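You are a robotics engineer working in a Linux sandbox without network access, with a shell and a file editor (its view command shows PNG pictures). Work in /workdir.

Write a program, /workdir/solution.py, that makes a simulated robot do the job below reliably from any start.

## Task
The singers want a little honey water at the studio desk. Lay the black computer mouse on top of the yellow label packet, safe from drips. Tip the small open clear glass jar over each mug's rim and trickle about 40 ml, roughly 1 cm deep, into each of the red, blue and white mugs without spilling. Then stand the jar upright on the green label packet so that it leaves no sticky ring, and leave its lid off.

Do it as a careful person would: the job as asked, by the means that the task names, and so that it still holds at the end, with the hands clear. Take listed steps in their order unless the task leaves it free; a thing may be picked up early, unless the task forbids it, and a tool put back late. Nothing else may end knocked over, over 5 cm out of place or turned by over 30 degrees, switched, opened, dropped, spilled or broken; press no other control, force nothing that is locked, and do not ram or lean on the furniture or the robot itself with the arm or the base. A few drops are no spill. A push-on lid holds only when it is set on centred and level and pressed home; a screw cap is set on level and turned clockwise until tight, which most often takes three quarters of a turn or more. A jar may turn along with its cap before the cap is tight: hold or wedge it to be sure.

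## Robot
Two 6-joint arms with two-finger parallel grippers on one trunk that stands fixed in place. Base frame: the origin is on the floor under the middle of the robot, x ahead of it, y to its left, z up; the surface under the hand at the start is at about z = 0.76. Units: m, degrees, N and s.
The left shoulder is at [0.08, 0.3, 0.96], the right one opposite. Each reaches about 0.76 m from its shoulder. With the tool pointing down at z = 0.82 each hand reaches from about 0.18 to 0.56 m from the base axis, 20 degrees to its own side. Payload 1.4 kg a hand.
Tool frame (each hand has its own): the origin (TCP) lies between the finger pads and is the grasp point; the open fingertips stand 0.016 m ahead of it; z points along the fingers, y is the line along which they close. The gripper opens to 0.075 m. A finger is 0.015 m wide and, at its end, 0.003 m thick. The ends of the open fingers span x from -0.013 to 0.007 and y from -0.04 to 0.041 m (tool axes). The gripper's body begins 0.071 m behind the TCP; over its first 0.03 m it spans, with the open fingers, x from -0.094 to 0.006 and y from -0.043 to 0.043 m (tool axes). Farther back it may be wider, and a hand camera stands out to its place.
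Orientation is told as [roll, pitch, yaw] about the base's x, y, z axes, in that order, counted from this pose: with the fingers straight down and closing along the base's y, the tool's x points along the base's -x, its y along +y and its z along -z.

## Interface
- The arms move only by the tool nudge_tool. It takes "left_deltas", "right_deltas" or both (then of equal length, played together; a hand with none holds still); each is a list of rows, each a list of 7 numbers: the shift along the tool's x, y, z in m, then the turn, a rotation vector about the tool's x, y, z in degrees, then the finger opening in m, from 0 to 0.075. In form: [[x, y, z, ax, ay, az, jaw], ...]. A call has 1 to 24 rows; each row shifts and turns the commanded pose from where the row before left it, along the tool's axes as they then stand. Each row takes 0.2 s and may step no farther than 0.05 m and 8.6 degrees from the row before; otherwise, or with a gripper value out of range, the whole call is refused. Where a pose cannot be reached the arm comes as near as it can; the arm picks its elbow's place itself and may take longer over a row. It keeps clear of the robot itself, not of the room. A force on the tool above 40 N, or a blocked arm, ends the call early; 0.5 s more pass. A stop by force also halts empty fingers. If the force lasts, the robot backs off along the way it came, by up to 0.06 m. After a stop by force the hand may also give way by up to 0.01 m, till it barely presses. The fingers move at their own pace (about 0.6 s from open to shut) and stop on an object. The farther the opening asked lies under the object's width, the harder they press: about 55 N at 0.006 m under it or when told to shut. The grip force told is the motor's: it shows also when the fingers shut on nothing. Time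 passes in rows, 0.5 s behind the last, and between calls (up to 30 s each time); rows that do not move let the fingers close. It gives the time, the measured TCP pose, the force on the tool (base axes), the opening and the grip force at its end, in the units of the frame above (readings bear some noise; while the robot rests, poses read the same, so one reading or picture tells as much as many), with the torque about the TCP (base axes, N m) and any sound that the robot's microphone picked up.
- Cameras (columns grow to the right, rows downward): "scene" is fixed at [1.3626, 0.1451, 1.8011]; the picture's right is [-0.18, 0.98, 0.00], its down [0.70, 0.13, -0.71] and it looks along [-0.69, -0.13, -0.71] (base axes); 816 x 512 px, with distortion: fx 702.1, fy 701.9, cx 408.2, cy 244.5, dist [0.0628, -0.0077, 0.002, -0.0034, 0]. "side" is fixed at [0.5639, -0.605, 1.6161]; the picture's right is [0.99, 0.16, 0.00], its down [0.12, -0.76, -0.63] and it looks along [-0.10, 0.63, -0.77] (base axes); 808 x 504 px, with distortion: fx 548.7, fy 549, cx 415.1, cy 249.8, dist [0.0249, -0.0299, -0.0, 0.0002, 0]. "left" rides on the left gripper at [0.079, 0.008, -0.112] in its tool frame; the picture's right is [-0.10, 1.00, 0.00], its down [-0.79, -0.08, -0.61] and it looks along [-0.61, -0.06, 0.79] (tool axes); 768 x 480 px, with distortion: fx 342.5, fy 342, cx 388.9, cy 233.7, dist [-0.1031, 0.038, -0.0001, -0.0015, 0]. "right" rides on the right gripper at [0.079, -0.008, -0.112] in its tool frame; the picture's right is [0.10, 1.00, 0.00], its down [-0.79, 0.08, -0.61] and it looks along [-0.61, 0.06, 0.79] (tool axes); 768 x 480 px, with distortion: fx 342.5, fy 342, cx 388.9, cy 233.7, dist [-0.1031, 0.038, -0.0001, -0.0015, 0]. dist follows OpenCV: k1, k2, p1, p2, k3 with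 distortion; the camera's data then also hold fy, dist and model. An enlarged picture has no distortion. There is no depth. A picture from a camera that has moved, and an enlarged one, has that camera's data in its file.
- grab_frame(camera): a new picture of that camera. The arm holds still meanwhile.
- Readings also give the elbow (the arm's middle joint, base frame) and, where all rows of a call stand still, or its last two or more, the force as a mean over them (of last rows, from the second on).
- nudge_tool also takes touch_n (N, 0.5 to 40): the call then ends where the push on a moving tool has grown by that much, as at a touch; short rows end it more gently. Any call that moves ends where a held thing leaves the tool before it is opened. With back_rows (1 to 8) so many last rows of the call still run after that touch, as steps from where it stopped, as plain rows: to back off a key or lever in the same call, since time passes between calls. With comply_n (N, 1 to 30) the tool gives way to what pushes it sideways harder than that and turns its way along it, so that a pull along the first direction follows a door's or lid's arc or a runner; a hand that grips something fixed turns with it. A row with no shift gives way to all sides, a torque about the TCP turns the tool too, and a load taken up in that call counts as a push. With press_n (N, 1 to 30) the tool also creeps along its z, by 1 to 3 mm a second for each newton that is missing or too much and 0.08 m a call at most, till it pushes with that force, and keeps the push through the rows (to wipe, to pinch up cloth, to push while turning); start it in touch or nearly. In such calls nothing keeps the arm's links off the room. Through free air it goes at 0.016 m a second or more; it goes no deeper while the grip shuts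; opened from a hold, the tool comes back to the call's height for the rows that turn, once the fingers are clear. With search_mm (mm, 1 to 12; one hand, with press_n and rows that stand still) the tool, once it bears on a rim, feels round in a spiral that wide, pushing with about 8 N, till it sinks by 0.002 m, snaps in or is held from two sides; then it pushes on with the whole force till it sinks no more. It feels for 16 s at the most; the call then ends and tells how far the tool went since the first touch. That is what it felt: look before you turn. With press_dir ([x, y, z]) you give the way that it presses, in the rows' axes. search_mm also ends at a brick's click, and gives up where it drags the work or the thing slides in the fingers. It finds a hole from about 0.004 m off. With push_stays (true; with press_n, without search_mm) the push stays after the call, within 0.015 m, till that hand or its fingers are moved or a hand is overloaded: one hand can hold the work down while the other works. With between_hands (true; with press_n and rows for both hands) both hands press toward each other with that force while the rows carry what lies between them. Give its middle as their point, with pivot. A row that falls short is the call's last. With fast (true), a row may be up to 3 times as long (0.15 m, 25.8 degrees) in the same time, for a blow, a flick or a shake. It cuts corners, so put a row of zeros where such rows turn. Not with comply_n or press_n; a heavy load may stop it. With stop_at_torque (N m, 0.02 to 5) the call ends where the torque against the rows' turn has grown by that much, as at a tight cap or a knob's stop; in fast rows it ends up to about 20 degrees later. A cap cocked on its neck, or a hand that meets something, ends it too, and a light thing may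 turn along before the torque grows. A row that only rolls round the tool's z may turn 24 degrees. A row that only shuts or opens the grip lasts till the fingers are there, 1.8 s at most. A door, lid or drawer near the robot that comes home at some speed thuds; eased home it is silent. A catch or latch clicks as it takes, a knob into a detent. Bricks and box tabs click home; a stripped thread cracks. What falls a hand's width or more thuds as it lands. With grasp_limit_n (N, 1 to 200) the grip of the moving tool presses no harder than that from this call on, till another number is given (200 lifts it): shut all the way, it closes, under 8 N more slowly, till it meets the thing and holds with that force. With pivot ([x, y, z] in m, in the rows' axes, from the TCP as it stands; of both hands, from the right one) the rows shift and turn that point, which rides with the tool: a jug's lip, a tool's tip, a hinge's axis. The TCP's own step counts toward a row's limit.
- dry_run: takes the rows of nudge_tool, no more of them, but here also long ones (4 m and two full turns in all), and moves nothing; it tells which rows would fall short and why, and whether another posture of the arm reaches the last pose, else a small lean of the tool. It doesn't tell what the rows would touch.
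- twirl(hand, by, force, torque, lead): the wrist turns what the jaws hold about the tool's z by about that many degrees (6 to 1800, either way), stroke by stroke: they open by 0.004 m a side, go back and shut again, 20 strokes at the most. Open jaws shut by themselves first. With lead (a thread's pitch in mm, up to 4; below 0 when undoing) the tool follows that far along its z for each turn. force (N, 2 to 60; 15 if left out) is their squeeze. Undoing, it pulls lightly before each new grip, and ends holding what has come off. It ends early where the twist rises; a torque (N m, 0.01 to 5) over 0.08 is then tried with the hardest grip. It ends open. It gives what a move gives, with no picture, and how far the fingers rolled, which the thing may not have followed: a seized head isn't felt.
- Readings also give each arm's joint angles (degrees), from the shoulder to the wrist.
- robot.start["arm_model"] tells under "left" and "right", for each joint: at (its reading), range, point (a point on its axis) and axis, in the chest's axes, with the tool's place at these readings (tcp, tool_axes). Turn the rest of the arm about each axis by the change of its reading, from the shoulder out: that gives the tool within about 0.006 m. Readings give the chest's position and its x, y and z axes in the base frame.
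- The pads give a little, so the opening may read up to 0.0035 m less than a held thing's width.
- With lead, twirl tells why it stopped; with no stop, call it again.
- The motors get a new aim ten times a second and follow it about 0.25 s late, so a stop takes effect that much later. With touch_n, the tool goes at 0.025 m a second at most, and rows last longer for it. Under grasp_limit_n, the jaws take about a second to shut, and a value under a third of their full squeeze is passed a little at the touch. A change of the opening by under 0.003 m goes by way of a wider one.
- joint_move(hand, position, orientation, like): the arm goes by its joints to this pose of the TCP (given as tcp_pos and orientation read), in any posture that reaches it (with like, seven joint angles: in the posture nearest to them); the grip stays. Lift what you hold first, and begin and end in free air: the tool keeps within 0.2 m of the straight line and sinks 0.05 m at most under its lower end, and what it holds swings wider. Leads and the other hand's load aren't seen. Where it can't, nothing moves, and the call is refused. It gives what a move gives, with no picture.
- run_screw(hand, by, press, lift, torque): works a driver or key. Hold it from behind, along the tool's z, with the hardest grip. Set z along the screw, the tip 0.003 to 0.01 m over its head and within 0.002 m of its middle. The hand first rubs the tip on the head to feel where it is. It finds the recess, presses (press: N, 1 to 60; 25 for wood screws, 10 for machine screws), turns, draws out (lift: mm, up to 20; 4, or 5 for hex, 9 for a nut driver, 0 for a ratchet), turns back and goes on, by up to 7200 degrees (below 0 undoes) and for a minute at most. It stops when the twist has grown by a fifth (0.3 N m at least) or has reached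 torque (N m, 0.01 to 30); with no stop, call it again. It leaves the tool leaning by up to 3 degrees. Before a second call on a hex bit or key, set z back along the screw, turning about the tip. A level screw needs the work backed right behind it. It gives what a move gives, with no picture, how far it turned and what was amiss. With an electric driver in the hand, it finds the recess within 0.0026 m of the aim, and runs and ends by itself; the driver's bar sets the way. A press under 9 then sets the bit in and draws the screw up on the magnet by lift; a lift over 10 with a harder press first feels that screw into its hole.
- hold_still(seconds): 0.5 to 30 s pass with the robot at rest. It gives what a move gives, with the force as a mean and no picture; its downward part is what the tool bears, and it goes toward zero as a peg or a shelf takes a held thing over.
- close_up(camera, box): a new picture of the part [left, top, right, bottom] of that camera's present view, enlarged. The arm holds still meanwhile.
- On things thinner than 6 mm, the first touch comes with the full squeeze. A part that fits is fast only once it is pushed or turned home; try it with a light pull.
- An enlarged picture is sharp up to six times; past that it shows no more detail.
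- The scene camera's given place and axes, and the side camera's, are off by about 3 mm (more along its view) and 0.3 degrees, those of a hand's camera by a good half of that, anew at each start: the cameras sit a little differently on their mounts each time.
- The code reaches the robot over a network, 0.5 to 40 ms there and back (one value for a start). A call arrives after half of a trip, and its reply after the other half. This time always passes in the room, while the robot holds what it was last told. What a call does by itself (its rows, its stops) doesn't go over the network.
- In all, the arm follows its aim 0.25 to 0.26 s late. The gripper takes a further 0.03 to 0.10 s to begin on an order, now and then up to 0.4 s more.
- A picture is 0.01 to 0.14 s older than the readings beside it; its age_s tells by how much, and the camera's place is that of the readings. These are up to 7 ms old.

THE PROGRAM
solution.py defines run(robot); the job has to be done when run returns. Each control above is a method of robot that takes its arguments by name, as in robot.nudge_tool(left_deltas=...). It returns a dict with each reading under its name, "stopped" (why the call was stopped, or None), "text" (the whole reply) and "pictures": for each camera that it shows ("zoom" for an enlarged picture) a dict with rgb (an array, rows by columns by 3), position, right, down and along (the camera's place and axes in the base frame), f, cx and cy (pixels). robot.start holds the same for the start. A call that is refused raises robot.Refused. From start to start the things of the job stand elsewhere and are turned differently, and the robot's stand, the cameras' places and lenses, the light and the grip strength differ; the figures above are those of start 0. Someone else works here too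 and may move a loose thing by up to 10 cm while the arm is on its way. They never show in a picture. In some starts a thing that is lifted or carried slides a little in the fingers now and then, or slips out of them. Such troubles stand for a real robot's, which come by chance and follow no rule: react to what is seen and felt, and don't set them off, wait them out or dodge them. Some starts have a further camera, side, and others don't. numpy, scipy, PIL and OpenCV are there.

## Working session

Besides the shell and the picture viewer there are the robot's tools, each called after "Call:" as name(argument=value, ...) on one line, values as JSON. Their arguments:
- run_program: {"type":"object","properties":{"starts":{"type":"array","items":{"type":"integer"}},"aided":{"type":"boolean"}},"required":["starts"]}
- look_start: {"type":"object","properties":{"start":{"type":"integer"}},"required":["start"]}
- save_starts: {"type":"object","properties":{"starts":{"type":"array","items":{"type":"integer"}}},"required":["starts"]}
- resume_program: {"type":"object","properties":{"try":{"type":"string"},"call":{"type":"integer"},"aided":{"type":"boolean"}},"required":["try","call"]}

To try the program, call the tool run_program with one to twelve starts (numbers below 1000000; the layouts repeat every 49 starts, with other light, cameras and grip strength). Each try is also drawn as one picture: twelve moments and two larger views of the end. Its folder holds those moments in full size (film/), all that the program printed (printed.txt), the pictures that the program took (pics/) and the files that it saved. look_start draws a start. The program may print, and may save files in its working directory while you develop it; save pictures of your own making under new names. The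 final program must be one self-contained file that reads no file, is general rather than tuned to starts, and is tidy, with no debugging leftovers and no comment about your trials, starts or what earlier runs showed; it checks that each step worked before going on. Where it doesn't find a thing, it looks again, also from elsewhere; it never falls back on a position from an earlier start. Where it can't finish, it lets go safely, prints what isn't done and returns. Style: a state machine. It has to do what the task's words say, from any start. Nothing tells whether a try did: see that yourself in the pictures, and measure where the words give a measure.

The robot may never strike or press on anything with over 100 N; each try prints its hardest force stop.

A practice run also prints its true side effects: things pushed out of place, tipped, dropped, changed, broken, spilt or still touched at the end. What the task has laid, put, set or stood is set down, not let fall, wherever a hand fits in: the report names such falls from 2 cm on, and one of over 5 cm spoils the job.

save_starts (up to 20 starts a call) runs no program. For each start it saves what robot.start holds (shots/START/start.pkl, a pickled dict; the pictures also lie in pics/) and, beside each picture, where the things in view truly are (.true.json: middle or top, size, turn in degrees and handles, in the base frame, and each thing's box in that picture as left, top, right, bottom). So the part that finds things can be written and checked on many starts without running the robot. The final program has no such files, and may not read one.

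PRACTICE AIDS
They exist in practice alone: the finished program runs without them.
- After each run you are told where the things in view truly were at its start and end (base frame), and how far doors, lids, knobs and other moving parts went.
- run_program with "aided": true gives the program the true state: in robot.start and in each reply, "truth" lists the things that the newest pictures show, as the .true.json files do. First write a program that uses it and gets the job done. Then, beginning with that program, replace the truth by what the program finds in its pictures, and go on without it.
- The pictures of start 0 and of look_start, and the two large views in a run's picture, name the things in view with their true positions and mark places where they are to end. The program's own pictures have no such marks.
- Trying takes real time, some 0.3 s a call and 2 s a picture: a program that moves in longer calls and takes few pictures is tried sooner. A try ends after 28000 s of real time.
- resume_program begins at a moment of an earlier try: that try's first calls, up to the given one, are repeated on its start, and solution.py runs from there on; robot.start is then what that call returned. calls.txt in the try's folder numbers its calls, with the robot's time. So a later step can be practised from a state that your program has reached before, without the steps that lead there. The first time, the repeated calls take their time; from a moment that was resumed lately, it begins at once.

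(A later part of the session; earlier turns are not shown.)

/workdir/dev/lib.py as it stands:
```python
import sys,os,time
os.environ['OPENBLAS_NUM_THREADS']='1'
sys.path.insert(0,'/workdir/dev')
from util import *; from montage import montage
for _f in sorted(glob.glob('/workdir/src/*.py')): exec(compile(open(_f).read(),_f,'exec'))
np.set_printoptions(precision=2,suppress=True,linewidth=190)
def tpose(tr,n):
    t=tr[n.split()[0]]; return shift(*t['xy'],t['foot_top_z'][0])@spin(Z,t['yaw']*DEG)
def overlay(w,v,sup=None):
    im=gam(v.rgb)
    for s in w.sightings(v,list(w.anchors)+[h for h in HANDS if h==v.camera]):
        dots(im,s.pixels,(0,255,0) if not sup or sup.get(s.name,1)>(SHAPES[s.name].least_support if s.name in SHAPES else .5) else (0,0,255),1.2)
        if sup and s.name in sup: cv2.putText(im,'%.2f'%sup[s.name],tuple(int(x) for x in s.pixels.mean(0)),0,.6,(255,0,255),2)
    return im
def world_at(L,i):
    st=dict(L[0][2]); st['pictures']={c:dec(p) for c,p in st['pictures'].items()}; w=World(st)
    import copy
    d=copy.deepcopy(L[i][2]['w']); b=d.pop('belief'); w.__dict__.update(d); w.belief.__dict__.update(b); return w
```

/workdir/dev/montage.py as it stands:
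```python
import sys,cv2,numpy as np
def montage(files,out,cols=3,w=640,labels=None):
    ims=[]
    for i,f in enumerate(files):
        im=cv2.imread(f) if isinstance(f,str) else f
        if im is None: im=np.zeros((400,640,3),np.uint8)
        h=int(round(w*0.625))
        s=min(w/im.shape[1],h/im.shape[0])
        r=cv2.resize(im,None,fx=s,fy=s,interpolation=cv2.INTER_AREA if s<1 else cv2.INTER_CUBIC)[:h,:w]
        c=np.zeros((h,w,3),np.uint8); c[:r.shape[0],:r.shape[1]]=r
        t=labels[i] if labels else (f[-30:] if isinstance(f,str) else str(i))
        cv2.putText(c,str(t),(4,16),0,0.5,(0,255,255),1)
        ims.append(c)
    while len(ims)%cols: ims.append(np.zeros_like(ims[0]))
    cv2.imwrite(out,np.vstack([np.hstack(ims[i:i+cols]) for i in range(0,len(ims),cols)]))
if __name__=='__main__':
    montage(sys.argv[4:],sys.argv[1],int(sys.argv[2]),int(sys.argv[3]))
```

Call:
run_program(starts=[50016,61234,72455,83679,94810,105937,217044,328166,439283,540391,651408,762525])

```text
start 50016: the program ran to its end; ended at 253 s after 195 calls; force stops 0; side effects: none; picture: runs/033_start50016/film.png
truly, at the start (base frame, m): computer mouse middle [0.592, 0.295, 0.777], turned 167.0 degrees; label packet middle [0.5, 0.094, 0.77], turned -179.0 degrees; honey jar middle [0.519, -0.102, 0.808], turned 67.0 degrees; mug middle [0.654, 0.04, 0.807], turned -175.0 degrees; mug middle [0.787, -0.142, 0.807], turned 0.0 degrees; mug middle [0.472, -0.252, 0.807], turned -76.0 degrees; label packet middle [0.64, -0.06, 0.77], turned 0.0 degrees; space key middle [0.543, 0.591, 0.779], slid to -0.0 (shut 0.0, open 0.002); enter key middle [0.576, 0.444, 0.779], slid to -0.0 (shut 0.0, open 0.002); computer keyboard middle [0.585, 0.58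, 0.772], turned -90.0 degrees; lid middle [0.7, -0.35, 0.767], turned -90.0 degrees; desk writing board middle [0.658, -0.153, 0.679], slid to 0.0 (shut 0.0, open 0.32)
truly, at the end (base frame, m): computer mouse middle [0.502, 0.095, 0.797], turned 96.0 degrees; label packet middle [0.499, 0.096, 0.77], turned 180.0 degrees; honey jar middle [0.642, -0.056, 0.828], turned 61.0 degrees; mug middle [0.654, 0.04, 0.807], turned -175.0 degrees; mug middle [0.787, -0.142, 0.807], turned 0.0 degrees; mug middle [0.472, -0.252, 0.807], turned -76.0 degrees; label packet middle [0.64, -0.06, 0.77], turned 0.0 degrees; space key middle [0.543, 0.591, 0.779], slid to -0.0 (shut 0.0, open 0.002); computer keyboard middle [0.585, 0.58, 0.772], turned -90.0 degrees; enter key middle [0.576, 0.444, 0.779], slid to -0.0 (shut 0.0, open 0.002)
truly, parts that move: space key slides from 0 (shut) to 2 (open) mm: -0 at the start, -0 to -0 on the way, -0 at the end; enter key slides from 0 (shut) to 2 (open) mm: -0 at the start, -0 to -0 on the way, -0 at the end; desk writing board slides from 0 (shut) to 320 (open) mm: 0 at the start, 0 to 0 on the way, 0 at the end; keyboard g five key turns from 0 (shut) to 2 (open) degrees: -0 at the start, -0 to -0 on the way, -0 at the end; keyboard a five key turns from 0 (shut) to 2 (open) degrees: -0 at the start, -0 to -0 on the way, -0 at the end; keyboard f five key turns from 0 (shut) to 2 (open) degrees: -0 at the start, -0 to -0 on the way, -0 at the end; keyboard d five key turns from 0 (shut) to 2 (open) degrees: -0 at the start, -0 to -0 on the way, -0 at the end; keyboard e five key turns from 0 (shut) to 2 (open) degrees: -0 at the start, -0 to -0 on the way, -0 at the end
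TAKE: stopped in row 13 (right hand): the held thing left the tool; the commanded pose is now the measured one
The job is done.

start 61234: the program ran to its end; ended at 255 s after 181 calls; force stops 0; side effects: none; picture: runs/033_start61234/film.png
truly, at the start (base frame, m): computer mouse middle [0.537, 0.281, 0.777], turned -152.0 degrees; label packet middle [0.415, 0.098, 0.77], turned 98.0 degrees; honey jar middle [0.516, -0.06, 0.808], turned 15.0 degrees; mug middle [0.532, 0.103, 0.807], turned -81.0 degrees; mug middle [0.726, -0.187, 0.807], turned -96.0 degrees; mug middle [0.471, -0.258, 0.807], turned 20.0 degrees; label packet middle [0.711, -0.012, 0.77], turned 15.0 degrees; enter key middle [0.526, 0.444, 0.779], slid to -0.0 (shut 0.0, open 0.002); lid middle [0.65, -0.35, 0.767], turned -90.0 degrees; space key middle [0.493, 0.591, 0.779], slid to -0.0 (shut 0.0, open 0.002); computer keyboard middle [0.535, 0.58, 0.772], turned -90.0 degrees; keyboard g five key middle [0.754, 0.262, 0.8], turned to -0.0 degrees (shut 0.0, open 2.0); keyboard d five key middle [0.754, 0.337, 0.8], turned to -0.0 degrees (shut 0.0, open 2.0); keyboard a five key middle [0.754, 0.237, 0.8], turned to -0.0 degrees (shut 0.0, open 2.0); keyboard f five key middle [0.763, 0.289, 0.8], turned to -0.0 degrees (shut 0.0, open 2.0); keyboard e five key middle [0.763, 0.31, 0.8], turned to -0.0 degrees (shut 0.0, open 2.0)
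truly, at the end (base frame, m): computer mouse middle [0.417, 0.098, 0.797], turned -171.0 degrees; label packet middle [0.419, 0.098, 0.77], turned 99.0 degrees; honey jar middle [0.701, -0.013, 0.828], turned 9.0 degrees; mug middle [0.532, 0.103, 0.807], turned -81.0 degrees; mug middle [0.726, -0.187, 0.807], turned -96.0 degrees; mug middle [0.471, -0.258, 0.807], turned 20.0 degrees; label packet middle [0.711, -0.012, 0.77], turned 15.0 degrees; space key middle [0.493, 0.591, 0.779], slid to -0.0 (shut 0.0, open 0.002); enter key middle [0.526, 0.444, 0.779], slid to -0.0 (shut 0.0, open 0.002); computer keyboard middle [0.535, 0.58, 0.772], turned -90.0 degrees
truly, parts that move: enter key slides from 0 (shut) to 2 (open) mm: -0 at the start, -0 to -0 on the way, -0 at the end; space key slides from 0 (shut) to 2 (open) mm: -0 at the start, -0 to -0 on the way, -0 at the end; keyboard g five key turns from 0 (shut) to 2 (open) degrees: -0 at the start, -0 to -0 on the way, -0 at the end; keyboard d five key turns from 0 (shut) to 2 (open) degrees: -0 at the start, -0 to -0 on the way, -0 at the end; keyboard a five key turns from 0 (shut) to 2 (open) degrees: -0 at the start, -0 to -0 on the way, -0 at the end; keyboard f five key turns from 0 (shut) to 2 (open) degrees: -0 at the start, -0 to -0 on the way, -0 at the end; keyboard e five key turns from 0 (shut) to 2 (open) degrees: -0 at the start, -0 to -0 on the way, -0 at the end; keyboard c five key turns from 0 (shut) to 2 (open) degrees: -0 at the start, -0 to -0 on the way, -0 at the end
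TAKE: stopped in row 12 (left hand): the held thing left the tool; the commanded pose is now the measured one
The job is done.

start 72455: the program ran to its end; ended at 207 s after 154 calls; force stops 0; side effects: none; picture: runs/033_start72455/film.png
truly, at the start (base frame, m): computer mouse middle [0.537, 0.281, 0.777], turned -152.0 degrees; label packet middle [0.415, 0.098, 0.77], turned 98.0 degrees; honey jar middle [0.516, -0.06, 0.808], turned 15.0 degrees; mug middle [0.532, 0.103, 0.807], turned -81.0 degrees; mug middle [0.726, -0.187, 0.807], turned -96.0 degrees; mug middle [0.471, -0.258, 0.807], turned 20.0 degrees; label packet middle [0.711, -0.012, 0.77], turned 15.0 degrees; enter key middle [0.526, 0.444, 0.779], slid to -0.0 (shut 0.0, open 0.002); lid middle [0.65, -0.35, 0.767], turned -90.0 degrees; space key middle [0.493, 0.591, 0.779], slid to -0.0 (shut 0.0, open 0.002); computer keyboard middle [0.535, 0.58, 0.772], turned -90.0 degrees; keyboard d five key middle [0.754, 0.337, 0.8], turned to -0.0 degrees (shut 0.0, open 2.0); keyboard g five key middle [0.754, 0.262, 0.8], turned to -0.0 degrees (shut 0.0, open 2.0); keyboard a five key middle [0.754, 0.237, 0.8], turned to -0.0 degrees (shut 0.0, open 2.0); keyboard e five key middle [0.763, 0.31, 0.8], turned to -0.0 degrees (shut 0.0, open 2.0); keyboard f five key middle [0.763, 0.289, 0.8], turned to -0.0 degrees (shut 0.0, open 2.0)
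truly, at the end (base frame, m): computer mouse middle [0.414, 0.096, 0.797], turned -172.0 degrees; label packet middle [0.413, 0.098, 0.77], turned 99.0 degrees; honey jar middle [0.703, -0.012, 0.828], turned 8.0 degrees; mug middle [0.532, 0.103, 0.807], turned -81.0 degrees; mug middle [0.726, -0.187, 0.807], turned -96.0 degrees; mug middle [0.471, -0.258, 0.807], turned 20.0 degrees; label packet middle [0.711, -0.012, 0.77], turned 15.0 degrees; space key middle [0.493, 0.591, 0.779], slid to -0.0 (shut 0.0, open 0.002); computer keyboard middle [0.535, 0.58, 0.772], turned -90.0 degrees; enter key middle [0.526, 0.444, 0.779], slid to -0.0 (shut 0.0, open 0.002)
truly, parts that move: enter key slides from 0 (shut) to 2 (open) mm: -0 at the start, -0 to -0 on the way, -0 at the end; space key slides from 0 (shut) to 2 (open) mm: -0 at the start, -0 to -0 on the way, -0 at the end; keyboard d five key turns from 0 (shut) to 2 (open) degrees: -0 at the start, -0 to -0 on the way, -0 at the end; keyboard g five key turns from 0 (shut) to 2 (open) degrees: -0 at the start, -0 to -0 on the way, -0 at the end; keyboard a five key turns from 0 (shut) to 2 (open) degrees: -0 at the start, -0 to -0 on the way, -0 at the end; keyboard e five key turns from 0 (shut) to 2 (open) degrees: -0 at the start, -0 to -0 on the way, -0 at the end; keyboard f five key turns from 0 (shut) to 2 (open) degrees: -0 at the start, -0 to -0 on the way, -0 at the end; keyboard c five key turns from 0 (shut) to 2 (open) degrees: -0 at the start, -0 to -0 on the way, -0 at the end
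The job is done.

start 83679: the program ran to its end; ended at 251 s after 184 calls; force stops 0; side effects: none; picture: runs/033_start83679/film.png
truly, at the start (base frame, m): computer mouse middle [0.592, 0.295, 0.777], turned 167.0 degrees; label packet middle [0.5, 0.094, 0.77], turned -179.0 degrees; honey jar middle [0.519, -0.102, 0.808], turned 67.0 degrees; mug middle [0.654, 0.04, 0.807], turned -175.0 degrees; mug middle [0.787, -0.142, 0.807], turned 0.0 degrees; mug middle [0.472, -0.252, 0.807], turned -76.0 degrees; label packet middle [0.64, -0.06, 0.77], turned 0.0 degrees; enter key middle [0.576, 0.444, 0.779], slid to -0.0 (shut 0.0, open 0.002); lid middle [0.7, -0.35, 0.767], turned -90.0 degrees; space key middle [0.543, 0.591, 0.779], slid to -0.0 (shut 0.0, open 0.002); computer keyboard middle [0.585, 0.58, 0.772], turned -90.0 degrees; desk writing board middle [0.658, -0.153, 0.679], slid to 0.0 (shut 0.0, open 0.32); keyboard d five key middle [0.804, 0.337, 0.8], turned to -0.0 degrees (shut 0.0, open 2.0); keyboard g five key middle [0.804, 0.262, 0.8], turned to -0.0 degrees (shut 0.0, open 2.0); keyboard a five key middle [0.804, 0.237, 0.8], turned to -0.0 degrees (shut 0.0, open 2.0); keyboard e five key middle [0.813, 0.31, 0.8], turned to -0.0 degrees (shut 0.0, open 2.0)
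truly, at the end (base frame, m): computer mouse middle [0.504, 0.096, 0.797], turned 102.0 degrees; label packet middle [0.5, 0.097, 0.77], turned -179.0 degrees; honey jar middle [0.641, -0.059, 0.828], turned 64.0 degrees; mug middle [0.654, 0.04, 0.807], turned -175.0 degrees; mug middle [0.787, -0.142, 0.807], turned 0.0 degrees; mug middle [0.472, -0.252, 0.807], turned -76.0 degrees; label packet middle [0.64, -0.06, 0.77], turned 0.0 degrees; space key middle [0.543, 0.591, 0.779], slid to -0.0 (shut 0.0, open 0.002); computer keyboard middle [0.585, 0.58, 0.772], turned -90.0 degrees; enter key middle [0.576, 0.444, 0.779], slid to -0.0 (shut 0.0, open 0.002)
truly, parts that move: enter key slides from 0 (shut) to 2 (open) mm: -0 at the start, -0 to -0 on the way, -0 at the end; space key slides from 0 (shut) to 2 (open) mm: -0 at the start, -0 to -0 on the way, -0 at the end; desk writing board slides from 0 (shut) to 320 (open) mm: 0 at the start, 0 to 0 on the way, 0 at the end; keyboard d five key turns from 0 (shut) to 2 (open) degrees: -0 at the start, -0 to -0 on the way, -0 at the end; keyboard g five key turns from 0 (shut) to 2 (open) degrees: -0 at the start, -0 to -0 on the way, -0 at the end; keyboard a five key turns from 0 (shut) to 2 (open) degrees: -0 at the start, -0 to -0 on the way, -0 at the end; keyboard e five key turns from 0 (shut) to 2 (open) degrees: -0 at the start, -0 to -0 on the way, -0 at the end; keyboard f five key turns from 0 (shut) to 2 (open) degrees: -0 at the start, -0 to -0 on the way, -0 at the end
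TAKE: stopped in row 10 (left hand): the held thing left the tool; the commanded pose is now the measured one
The job is done.

start 94810: the program ran to its end; ended at 211 s after 152 calls; force stops 0; side effects: none; picture: runs/033_start94810/film.png
truly, at the start (base frame, m): computer mouse middle [0.474, 0.304, 0.777], turned -126.0 degrees; label packet middle [0.415, 0.06, 0.77], turned 160.0 degrees; honey jar middle [0.394, -0.106, 0.808], turned 154.0 degrees; mug middle [0.555, 0.084, 0.807], turned 169.0 degrees; mug middle [0.623, -0.202, 0.807], turned -164.0 degrees; mug middle [0.455, -0.248, 0.807], turned -32.0 degrees; label packet middle [0.573, -0.042, 0.77], turned -52.0 degrees; enter key middle [0.526, 0.444, 0.779], slid to -0.0 (shut 0.0, open 0.002); lid middle [0.65, -0.35, 0.767], turned -90.0 degrees; space key middle [0.493, 0.591, 0.779], slid to -0.0 (shut 0.0, open 0.002); computer keyboard middle [0.535, 0.58, 0.772], turned -90.0 degrees; keyboard d five key middle [0.754, 0.337, 0.8], turned to -0.0 degrees (shut 0.0, open 2.0); keyboard g five key middle [0.754, 0.262, 0.8], turned to -0.0 degrees (shut 0.0, open 2.0); keyboard a five key middle [0.754, 0.237, 0.8], turned to -0.0 degrees (shut 0.0, open 2.0); keyboard e five key middle [0.763, 0.31, 0.8], turned to -0.0 degrees (shut 0.0, open 2.0); keyboard f five key middle [0.763, 0.289, 0.8], turned to -0.0 degrees (shut 0.0, open 2.0)
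truly, at the end (base frame, m): computer mouse middle [0.416, 0.06, 0.797], turned -111.0 degrees; label packet middle [0.415, 0.06, 0.77], turned 160.0 degrees; honey jar middle [0.572, -0.041, 0.828], turned 102.0 degrees; mug middle [0.555, 0.084, 0.807], turned 169.0 degrees; mug middle [0.623, -0.202, 0.807], turned -164.0 degrees; mug middle [0.455, -0.248, 0.807], turned -32.0 degrees; label packet middle [0.573, -0.042, 0.77], turned -52.0 degrees; space key middle [0.493, 0.591, 0.779], slid to -0.0 (shut 0.0, open 0.002); computer keyboard middle [0.535, 0.58, 0.772], turned -90.0 degrees; enter key middle [0.526, 0.444, 0.779], slid to -0.0 (shut 0.0, open 0.002)
truly, parts that move: enter key slides from 0 (shut) to 2 (open) mm: -0 at the start, -0 to -0 on the way, -0 at the end; space key slides from 0 (shut) to 2 (open) mm: -0 at the start, -0 to -0 on the way, -0 at the end; keyboard d five key turns from 0 (shut) to 2 (open) degrees: -0 at the start, -0 to -0 on the way, -0 at the end; keyboard g five key turns from 0 (shut) to 2 (open) degrees: -0 at the start, -0 to -0 on the way, -0 at the end; keyboard a five key turns from 0 (shut) to 2 (open) degrees: -0 at the start, -0 to -0 on the way, -0 at the end; keyboard e five key turns from 0 (shut) to 2 (open) degrees: -0 at the start, -0 to -0 on the way, -0 at the end; keyboard f five key turns from 0 (shut) to 2 (open) degrees: -0 at the start, -0 to -0 on the way, -0 at the end; keyboard c five key turns from 0 (shut) to 2 (open) degrees: -0 at the start, -0 to -0 on the way, -0 at the end
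The job is done.

start 105937: the program ran to its end; ended at 208 s after 158 calls; force stops 0; side effects: none; picture: runs/033_start105937/film.png
truly, at the start (base frame, m): computer mouse middle [0.583, 0.302, 0.777], turned -113.0 degrees; label packet middle [0.381, 0.015, 0.77], turned 94.0 degrees; honey jar middle [0.552, 0.032, 0.808], turned -170.0 degrees; mug middle [0.677, 0.055, 0.807], turned 82.0 degrees; mug middle [0.722, -0.127, 0.807], turned -61.0 degrees; mug middle [0.43, -0.19, 0.807], turned 101.0 degrees; label packet middle [0.59, -0.06, 0.77], turned 0.0 degrees; enter key middle [0.526, 0.444, 0.779], slid to -0.0 (shut 0.0, open 0.002); lid middle [0.65, -0.35, 0.767], turned -90.0 degrees; space key middle [0.493, 0.591, 0.779], slid to -0.0 (shut 0.0, open 0.002); computer keyboard middle [0.535, 0.58, 0.772], turned -90.0 degrees; keyboard d five key middle [0.754, 0.337, 0.8], turned to -0.0 degrees (shut 0.0, open 2.0); keyboard g five key middle [0.754, 0.262, 0.8], turned to -0.0 degrees (shut 0.0, open 2.0); keyboard a five key middle [0.754, 0.237, 0.8], turned to -0.0 degrees (shut 0.0, open 2.0); keyboard e five key middle [0.763, 0.31, 0.8], turned to -0.0 degrees (shut 0.0, open 2.0); keyboard f five key middle [0.763, 0.289, 0.8], turned to -0.0 degrees (shut 0.0, open 2.0)
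truly, at the end (base frame, m): computer mouse middle [0.38, 0.015, 0.797], turned -174.0 degrees; label packet middle [0.379, 0.015, 0.77], turned 95.0 degrees; honey jar middle [0.59, -0.058, 0.828], turned -166.0 degrees; mug middle [0.677, 0.055, 0.807], turned 82.0 degrees; mug middle [0.722, -0.127, 0.807], turned -60.0 degrees; mug middle [0.43, -0.19, 0.807], turned 101.0 degrees; label packet middle [0.59, -0.06, 0.77], turned 0.0 degrees; space key middle [0.493, 0.591, 0.779], slid to -0.0 (shut 0.0, open 0.002); computer keyboard middle [0.535, 0.58, 0.772], turned -90.0 degrees; enter key middle [0.526, 0.444, 0.779], slid to -0.0 (shut 0.0, open 0.002)
truly, parts that move: enter key slides from 0 (shut) to 2 (open) mm: -0 at the start, -0 to -0 on the way, -0 at the end; space key slides from 0 (shut) to 2 (open) mm: -0 at the start, -0 to -0 on the way, -0 at the end; keyboard d five key turns from 0 (shut) to 2 (open) degrees: -0 at the start, -0 to -0 on the way, -0 at the end; keyboard g five key turns from 0 (shut) to 2 (open) degrees: -0 at the start, -0 to -0 on the way, -0 at the end; keyboard a five key turns from 0 (shut) to 2 (open) degrees: -0 at the start, -0 to -0 on the way, -0 at the end; keyboard e five key turns from 0 (shut) to 2 (open) degrees: -0 at the start, -0 to -0 on the way, -0 at the end; keyboard f five key turns from 0 (shut) to 2 (open) degrees: -0 at the start, -0 to -0 on the way, -0 at the end; keyboard c five key turns from 0 (shut) to 2 (open) degrees: -0 at the start, -0 to -0 on the way, -0 at the end
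The job is done.

start 217044: the program ran to its end; ended at 213 s after 155 calls; force stops 0; side effects: none; picture: runs/033_start217044/film.png
truly, at the start (base frame, m): computer mouse middle [0.556, 0.29, 0.777], turned 97.0 degrees; label packet middle [0.38, 0.15, 0.77], turned -90.0 degrees; honey jar middle [0.39, 0.02, 0.808], turned 41.0 degrees; mug middle [0.687, 0.043, 0.807], turned 39.0 degrees; mug middle [0.674, -0.126, 0.807], turned 89.0 degrees; mug middle [0.419, -0.302, 0.807], turned 179.0 degrees; label packet middle [0.548, 0.039, 0.77], turned -104.0 degrees; enter key middle [0.476, 0.494, 0.779], slid to -0.0 (shut 0.0, open 0.002); space key middle [0.443, 0.641, 0.779], slid to -0.0 (shut 0.0, open 0.002); computer keyboard middle [0.485, 0.63, 0.772], turned -90.0 degrees; lid middle [0.6, -0.3, 0.767], turned -90.0 degrees; keyboard d four key middle [0.704, 0.562, 0.8], turned to -0.0 degrees (shut 0.0, open 2.0); keyboard g four key middle [0.704, 0.487, 0.8], turned to -0.0 degrees (shut 0.0, open 2.0); keyboard a four key middle [0.704, 0.462, 0.8], turned to -0.0 degrees (shut 0.0, open 2.0); keyboard e four key middle [0.713, 0.535, 0.8], turned to -0.0 degrees (shut 0.0, open 2.0); keyboard f four key middle [0.713, 0.514, 0.8], turned to -0.0 degrees (shut 0.0, open 2.0)
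truly, at the end (base frame, m): computer mouse middle [0.377, 0.148, 0.797], turned 1.0 degrees; label packet middle [0.379, 0.15, 0.77], turned -90.0 degrees; honey jar middle [0.548, 0.039, 0.828], turned -15.0 degrees; mug middle [0.687, 0.043, 0.807], turned 39.0 degrees; mug middle [0.674, -0.126, 0.807], turned 89.0 degrees; mug middle [0.419, -0.302, 0.807], turned 179.0 degrees; label packet middle [0.548, 0.039, 0.77], turned -104.0 degrees; space key middle [0.443, 0.641, 0.779], slid to -0.0 (shut 0.0, open 0.002); enter key middle [0.476, 0.494, 0.779], slid to -0.0 (shut 0.0, open 0.002); computer keyboard middle [0.485, 0.63, 0.772], turned -90.0 degrees
truly, parts that move: enter key slides from 0 (shut) to 2 (open) mm: -0 at the start, -0 to -0 on the way, -0 at the end; space key slides from 0 (shut) to 2 (open) mm: -0 at the start, -0 to -0 on the way, -0 at the end; keyboard d four key turns from 0 (shut) to 2 (open) degrees: -0 at the start, -0 to -0 on the way, -0 at the end; keyboard g four key turns from 0 (shut) to 2 (open) degrees: -0 at the start, -0 to -0 on the way, -0 at the end; keyboard a four key turns from 0 (shut) to 2 (open) degrees: -0 at the start, -0 to -0 on the way, -0 at the end; keyboard e four key turns from 0 (shut) to 2 (open) degrees: -0 at the start, -0 to -0 on the way, -0 at the end; keyboard f four key turns from 0 (shut) to 2 (open) degrees: -0 at the start, -0 to -0 on the way, -0 at the end; keyboard a five key turns from 0 (shut) to 2 (open) degrees: -0 at the start, -0 to -0 on the way, -0 at the end
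The job is done.

start 328166: the program ran to its end; ended at 194 s after 151 calls; force stops 0; side effects: none; picture: runs/033_start328166/film.png
truly, at the start (base frame, m): computer mouse middle [0.163, 0.505, 0.777], turned 122.0 degrees; label packet middle [0.254, 0.385, 0.77], turned -40.0 degrees; honey jar middle [0.335, 0.276, 0.808], turned -150.0 degrees; mug middle [0.354, 0.518, 0.807], turned 141.0 degrees; mug middle [0.617, 0.327, 0.807], turned -34.0 degrees; mug middle [0.533, 0.072, 0.807], turned 162.0 degrees; label packet middle [0.485, 0.372, 0.77], turned 41.0 degrees; enter key middle [0.058, 0.686, 0.779], slid to -0.0 (shut 0.0, open 0.002); keyboard d five key middle [0.295, 0.772, 0.8], turned to -0.0 degrees (shut 0.0, open 2.0); keyboard g five key middle [0.348, 0.719, 0.8], turned to -0.0 degrees (shut 0.0, open 2.0); keyboard e five key middle [0.32, 0.758, 0.8], turned to -0.0 degrees (shut 0.0, open 2.0); keyboard f five key middle [0.335, 0.743, 0.8], turned to -0.0 degrees (shut 0.0, open 2.0); keyboard a five key middle [0.366, 0.701, 0.8], turned to -0.0 degrees (shut 0.0, open 2.0); keyboard c five key middle [0.282, 0.796, 0.8], turned to -0.0 degrees (shut 0.0, open 2.0); keyboard b four key middle [0.267, 0.812, 0.8], turned to -0.0 degrees (shut 0.0, open 2.0); keyboard b five key middle [0.391, 0.688, 0.8], turned to -0.0 degrees (shut 0.0, open 2.0)
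truly, at the end (base frame, m): computer mouse middle [0.256, 0.388, 0.797], turned 50.0 degrees; label packet middle [0.256, 0.388, 0.77], turned -39.0 degrees; honey jar middle [0.487, 0.373, 0.828], turned 177.0 degrees; mug middle [0.354, 0.518, 0.807], turned 141.0 degrees; mug middle [0.617, 0.327, 0.807], turned -34.0 degrees; mug middle [0.533, 0.072, 0.807], turned 162.0 degrees; label packet middle [0.485, 0.372, 0.77], turned 41.0 degrees; keyboard a five key middle [0.366, 0.701, 0.8], turned to -0.0 degrees (shut 0.0, open 2.0); keyboard b five key middle [0.391, 0.688, 0.8], turned to -0.0 degrees (shut 0.0, open 2.0); keyboard c six key middle [0.411, 0.675, 0.8], turned to -0.0 degrees (shut 0.0, open 2.0); keyboard g five key middle [0.348, 0.719, 0.8], turned to -0.0 degrees (shut 0.0, open 2.0); keyboard f five key middle [0.335, 0.743, 0.8], turned to -0.0 degrees (shut 0.0, open 2.0); keyboard a sharp five key middle [0.403, 0.72, 0.808], turned to -0.0 degrees (shut 0.0, open 2.0); keyboard g sharp five key middle [0.385, 0.738, 0.808], turned to -0.0 degrees (shut 0.0, open 2.0); keyboard e five key middle [0.32, 0.758, 0.8], turned to -0.0 degrees (shut 0.0, open 2.0); keyboard f sharp five key middle [0.367, 0.756, 0.808], turned to -0.0 degrees (shut 0.0, open 2.0)
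truly, parts that move: enter key slides from 0 (shut) to 2 (open) mm: -0 at the start, -0 to -0 on the way, -0 at the end; keyboard d five key turns from 0 (shut) to 2 (open) degrees: -0 at the start, -0 to -0 on the way, -0 at the end; keyboard g five key turns from 0 (shut) to 2 (open) degrees: -0 at the start, -0 to -0 on the way, -0 at the end; keyboard e five key turns from 0 (shut) to 2 (open) degrees: -0 at the start, -0 to -0 on the way, -0 at the end; keyboard f five key turns from 0 (shut) to 2 (open) degrees: -0 at the start, -0 to -0 on the way, -0 at the end; keyboard a five key turns from 0 (shut) to 2 (open) degrees: -0 at the start, -0 to -0 on the way, -0 at the end; keyboard c five key turns from 0 (shut) to 2 (open) degrees: -0 at the start, -0 to -0 on the way, -0 at the end; keyboard b four key turns from 0 (shut) to 2 (open) degrees: -0 at the start, -0 to -0 on the way, -0 at the end
The job is done.

start 439283: the program ran to its end; ended at 312 s after 237 calls; force stops 0; side effects: none; picture: runs/033_start439283/film.png
truly, at the start (base frame, m): computer mouse middle [0.505, 0.28, 0.777], turned -143.0 degrees; label packet middle [0.57, 0.106, 0.77], turned -64.0 degrees; honey jar middle [0.485, -0.102, 0.808], turned 46.0 degrees; mug middle [0.763, 0.024, 0.807], turned 78.0 degrees; mug middle [0.739, -0.178, 0.807], turned -38.0 degrees; mug middle [0.537, -0.256, 0.807], turned -36.0 degrees; label packet middle [0.603, -0.085, 0.77], turned 109.0 degrees; enter key middle [0.576, 0.444, 0.779], slid to -0.0 (shut 0.0, open 0.002); lid middle [0.7, -0.35, 0.767], turned -90.0 degrees; space key middle [0.543, 0.591, 0.779], slid to -0.0 (shut 0.0, open 0.002); computer keyboard middle [0.585, 0.58, 0.772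], turned -90.0 degrees; desk writing board middle [0.658, -0.153, 0.679], slid to 0.0 (shut 0.0, open 0.32); keyboard d five key middle [0.804, 0.337, 0.8], turned to -0.0 degrees (shut 0.0, open 2.0); keyboard g five key middle [0.804, 0.262, 0.8], turned to -0.0 degrees (shut 0.0, open 2.0); keyboard a five key middle [0.804, 0.237, 0.8], turned to -0.0 degrees (shut 0.0, open 2.0); keyboard e five key middle [0.813, 0.31, 0.8], turned to -0.0 degrees (shut 0.0, open 2.0)
truly, at the end (base frame, m): computer mouse middle [0.568, 0.107, 0.797], turned -153.0 degrees; label packet middle [0.567, 0.104, 0.77], turned -64.0 degrees; honey jar middle [0.604, -0.083, 0.828], turned 48.0 degrees; mug middle [0.763, 0.024, 0.807], turned 78.0 degrees; mug middle [0.739, -0.178, 0.807], turned -38.0 degrees; mug middle [0.537, -0.256, 0.807], turned -36.0 degrees; label packet middle [0.603, -0.085, 0.77], turned 109.0 degrees; space key middle [0.543, 0.591, 0.779], slid to -0.0 (shut 0.0, open 0.002); computer keyboard middle [0.585, 0.58, 0.772], turned -90.0 degrees; enter key middle [0.576, 0.444, 0.779], slid to -0.0 (shut 0.0, open 0.002)
truly, parts that move: enter key slides from 0 (shut) to 2 (open) mm: -0 at the start, -0 to -0 on the way, -0 at the end; space key slides from 0 (shut) to 2 (open) mm: -0 at the start, -0 to -0 on the way, -0 at the end; desk writing board slides from 0 (shut) to 320 (open) mm: 0 at the start, 0 to 0 on the way, 0 at the end; keyboard d five key turns from 0 (shut) to 2 (open) degrees: -0 at the start, -0 to -0 on the way, -0 at the end; keyboard g five key turns from 0 (shut) to 2 (open) degrees: -0 at the start, -0 to -0 on the way, -0 at the end; keyboard a five key turns from 0 (shut) to 2 (open) degrees: -0 at the start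, -0 to -0 on the way, -0 at the end; keyboard e five key turns from 0 (shut) to 2 (open) degrees: -0 at the start, -0 to -0 on the way, -0 at the end; keyboard f five key turns from 0 (shut) to 2 (open) degrees: -0 at the start, -0 to -0 on the way, -0 at the end
TAKE: not where it was: mouse
The job is done.

start 540391: the program ran to its end; ended at 200 s after 153 calls; force stops 0; side effects: none; picture: runs/033_start540391/film.png
truly, at the start (base frame, m): computer mouse middle [0.677, 0.204, 0.777], turned -142.0 degrees; label packet middle [0.434, 0.02, 0.77], turned -88.0 degrees; honey jar middle [0.567, 0.052, 0.808], turned 92.0 degrees; mug middle [0.686, 0.082, 0.807], turned 178.0 degrees; mug middle [0.688, -0.245, 0.807], turned 154.0 degrees; mug middle [0.49, -0.301, 0.807], turned -160.0 degrees; label packet middle [0.64, -0.06, 0.77], turned 0.0 degrees; enter key middle [0.576, 0.444, 0.779], slid to -0.0 (shut 0.0, open 0.002); lid middle [0.7, -0.35, 0.767], turned -90.0 degrees; space key middle [0.543, 0.591, 0.779], slid to -0.0 (shut 0.0, open 0.002); computer keyboard middle [0.585, 0.58, 0.772], turned -90.0 degrees; desk writing board middle [0.658, -0.153, 0.679], slid to 0.0 (shut 0.0, open 0.32); keyboard g five key middle [0.804, 0.262, 0.8], turned to -0.0 degrees (shut 0.0, open 2.0); keyboard d five key middle [0.804, 0.337, 0.8], turned to -0.0 degrees (shut 0.0, open 2.0); keyboard a five key middle [0.804, 0.237, 0.8], turned to -0.0 degrees (shut 0.0, open 2.0); keyboard f five key middle [0.813, 0.289, 0.8], turned to -0.0 degrees (shut 0.0, open 2.0)
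truly, at the end (base frame, m): computer mouse middle [0.434, 0.022, 0.797], turned -174.0 degrees; label packet middle [0.432, 0.021, 0.77], turned -87.0 degrees; honey jar middle [0.64, -0.059, 0.828], turned 93.0 degrees; mug middle [0.686, 0.082, 0.807], turned 178.0 degrees; mug middle [0.688, -0.245, 0.807], turned 154.0 degrees; mug middle [0.49, -0.301, 0.807], turned -160.0 degrees; label packet middle [0.64, -0.06, 0.77], turned 0.0 degrees; space key middle [0.543, 0.591, 0.779], slid to -0.0 (shut 0.0, open 0.002); enter key middle [0.576, 0.444, 0.779], slid to -0.0 (shut 0.0, open 0.002); computer keyboard middle [0.585, 0.58, 0.772], turned -90.0 degrees
truly, parts that move: enter key slides from 0 (shut) to 2 (open) mm: -0 at the start, -0 to -0 on the way, -0 at the end; space key slides from 0 (shut) to 2 (open) mm: -0 at the start, -0 to -0 on the way, -0 at the end; desk writing board slides from 0 (shut) to 320 (open) mm: 0 at the start, 0 to 0 on the way, 0 at the end; keyboard g five key turns from 0 (shut) to 2 (open) degrees: -0 at the start, -0 to -0 on the way, -0 at the end; keyboard d five key turns from 0 (shut) to 2 (open) degrees: -0 at the start, -0 to -0 on the way, -0 at the end; keyboard a five key turns from 0 (shut) to 2 (open) degrees: -0 at the start, -0 to -0 on the way, -0 at the end; keyboard f five key turns from 0 (shut) to 2 (open) degrees: -0 at the start, -0 to -0 on the way, -0 at the end; keyboard b five key turns from 0 (shut) to 2 (open) degrees: -0 at the start, -0 to -0 on the way, -0 at the end
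The job is done.

start 651408: the program ran to its end; ended at 204 s after 152 calls; force stops 0; side effects: none; picture: runs/033_start651408/film.png
truly, at the start (base frame, m): computer mouse middle [0.422, 0.248, 0.777], turned 59.0 degrees; label packet middle [0.462, 0.112, 0.77], turned -3.0 degrees; honey jar middle [0.4, -0.038, 0.808], turned 166.0 degrees; mug middle [0.686, 0.084, 0.807], turned -50.0 degrees; mug middle [0.621, -0.175, 0.807], turned 161.0 degrees; mug middle [0.466, -0.267, 0.807], turned -4.0 degrees; label packet middle [0.536, -0.065, 0.77], turned 172.0 degrees; lid middle [0.6, -0.3, 0.767], turned -90.0 degrees; enter key middle [0.476, 0.494, 0.779], slid to -0.0 (shut 0.0, open 0.002); keyboard g five key middle [0.704, 0.312, 0.8], turned to -0.0 degrees (shut 0.0, open 2.0); keyboard a five key middle [0.704, 0.287, 0.8], turned to -0.0 degrees (shut 0.0, open 2.0); keyboard f five key middle [0.713, 0.339, 0.8], turned to -0.0 degrees (shut 0.0, open 2.0); keyboard b five key middle [0.713, 0.26, 0.8], turned to -0.0 degrees (shut 0.0, open 2.0); keyboard d five key middle [0.704, 0.387, 0.8], turned to -0.0 degrees (shut 0.0, open 2.0); keyboard e five key middle [0.713, 0.36, 0.8], turned to -0.0 degrees (shut 0.0, open 2.0); keyboard c six key middle [0.718, 0.237, 0.8], turned to -0.0 degrees (shut 0.0, open 2.0)
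truly, at the end (base frame, m): computer mouse middle [0.464, 0.115, 0.797], turned 86.0 degrees; label packet middle [0.463, 0.116, 0.77], turned -3.0 degrees; honey jar middle [0.536, -0.063, 0.828], turned 90.0 degrees; mug middle [0.686, 0.084, 0.807], turned -50.0 degrees; mug middle [0.621, -0.175, 0.807], turned 161.0 degrees; mug middle [0.466, -0.267, 0.807], turned -3.0 degrees; label packet middle [0.536, -0.065, 0.77], turned 172.0 degrees; space key middle [0.443, 0.641, 0.779], slid to -0.0 (shut 0.0, open 0.002); enter key middle [0.476, 0.494, 0.779], slid to -0.0 (shut 0.0, open 0.002); computer keyboard middle [0.485, 0.63, 0.772], turned -90.0 degrees
truly, parts that move: enter key slides from 0 (shut) to 2 (open) mm: -0 at the start, -0 to -0 on the way, -0 at the end; keyboard g five key turns from 0 (shut) to 2 (open) degrees: -0 at the start, -0 to -0 on the way, -0 at the end; keyboard a five key turns from 0 (shut) to 2 (open) degrees: -0 at the start, -0 to -0 on the way, -0 at the end; keyboard f five key turns from 0 (shut) to 2 (open) degrees: -0 at the start, -0 to -0 on the way, -0 at the end; keyboard b five key turns from 0 (shut) to 2 (open) degrees: -0 at the start, -0 to -0 on the way, -0 at the end; keyboard d five key turns from 0 (shut) to 2 (open) degrees: -0 at the start, -0 to -0 on the way, -0 at the end; keyboard e five key turns from 0 (shut) to 2 (open) degrees: -0 at the start, -0 to -0 on the way, -0 at the end; keyboard c six key turns from 0 (shut) to 2 (open) degrees: -0 at the start, -0 to -0 on the way, -0 at the end
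The job is done.

start 762525: the program ran to its end; ended at 208 s after 156 calls; force stops 0; side effects: none; picture: runs/033_start762525/film.png
truly, at the start (base frame, m): computer mouse middle [0.592, 0.295, 0.777], turned 167.0 degrees; label packet middle [0.5, 0.094, 0.77], turned -179.0 degrees; honey jar middle [0.519, -0.102, 0.808], turned 67.0 degrees; mug middle [0.654, 0.04, 0.807], turned -175.0 degrees; mug middle [0.787, -0.142, 0.807], turned 0.0 degrees; mug middle [0.472, -0.252, 0.807], turned -76.0 degrees; label packet middle [0.64, -0.06, 0.77], turned 0.0 degrees; space key middle [0.543, 0.591, 0.779], slid to -0.0 (shut 0.0, open 0.002); enter key middle [0.576, 0.444, 0.779], slid to -0.0 (shut 0.0, open 0.002); computer keyboard middle [0.585, 0.58, 0.772], turned -90.0 degrees; lid middle [0.7, -0.35, 0.767], turned -90.0 degrees; desk writing board middle [0.658, -0.153, 0.679], slid to 0.0 (shut 0.0, open 0.32)
truly, at the end (base frame, m): computer mouse middle [0.504, 0.096, 0.797], turned 97.0 degrees; label packet middle [0.5, 0.094, 0.77], turned -179.0 degrees; honey jar middle [0.642, -0.059, 0.828], turned 67.0 degrees; mug middle [0.654, 0.04, 0.807], turned -175.0 degrees; mug middle [0.787, -0.142, 0.807], turned 0.0 degrees; mug middle [0.472, -0.252, 0.807], turned -76.0 degrees; label packet middle [0.64, -0.06, 0.77], turned 0.0 degrees; space key middle [0.543, 0.591, 0.779], slid to -0.0 (shut 0.0, open 0.002); computer keyboard middle [0.585, 0.58, 0.772], turned -90.0 degrees; enter key middle [0.576, 0.444, 0.779], slid to -0.0 (shut 0.0, open 0.002)
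truly, parts that move: space key slides from 0 (shut) to 2 (open) mm: -0 at the start, -0 to -0 on the way, -0 at the end; enter key slides from 0 (shut) to 2 (open) mm: -0 at the start, -0 to -0 on the way, -0 at the end; desk writing board slides from 0 (shut) to 320 (open) mm: 0 at the start, 0 to 0 on the way, 0 at the end; keyboard g five key turns from 0 (shut) to 2 (open) degrees: -0 at the start, -0 to -0 on the way, -0 at the end; keyboard a five key turns from 0 (shut) to 2 (open) degrees: -0 at the start, -0 to -0 on the way, -0 at the end; keyboard f five key turns from 0 (shut) to 2 (open) degrees: -0 at the start, -0 to -0 on the way, -0 at the end; keyboard d five key turns from 0 (shut) to 2 (open) degrees: -0 at the start, -0 to -0 on the way, -0 at the end; keyboard b five key turns from 0 (shut) to 2 (open) degrees: -0 at the start, -0 to -0 on the way, -0 at the end
The job is done.
```

```bash
cd /workdir && S="50016 61234 72455 83679 94810 105937 217044 328166 439283 540391 651408 762525"; python3 dev/v20.py $(for s in $S; do echo 033_start$s; done); python3 - $S <<'E'
import sys,glob; sys.path.insert(0,'dev')
from montage import montage; import cv2,numpy as np
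g=lambda im:(255*(im/255.)**.7).astype(np.uint8)
S=sys.argv[1:]
print([int(s)%49 for s in S], sorted(glob.glob(f'runs/033_start{S[0]}/film/*'))[-4:])
montage([g(cv2.imread(f'runs/033_start{s}/film.png')[-400:,:640]) for s in S],'out/m2.png',3,600,S)
fs=sorted(glob.glob('runs/033_start439283/pics/*.png'))[14:38]
montage([g(cv2.imread(f)) for f in fs],'out/m3.png',6,280,[f.split('/')[-1] for f in fs])
E
```

```text
[36, 33, 33, 36, 44, 48, 23, 13, 47, 19, 2, 36] ['runs/033_start50016/film/08_157s.png', 'runs/033_start50016/film/09_197s.png', 'runs/033_start50016/film/10_232s.png', 'runs/033_start50016/film/11_253s.png']
```

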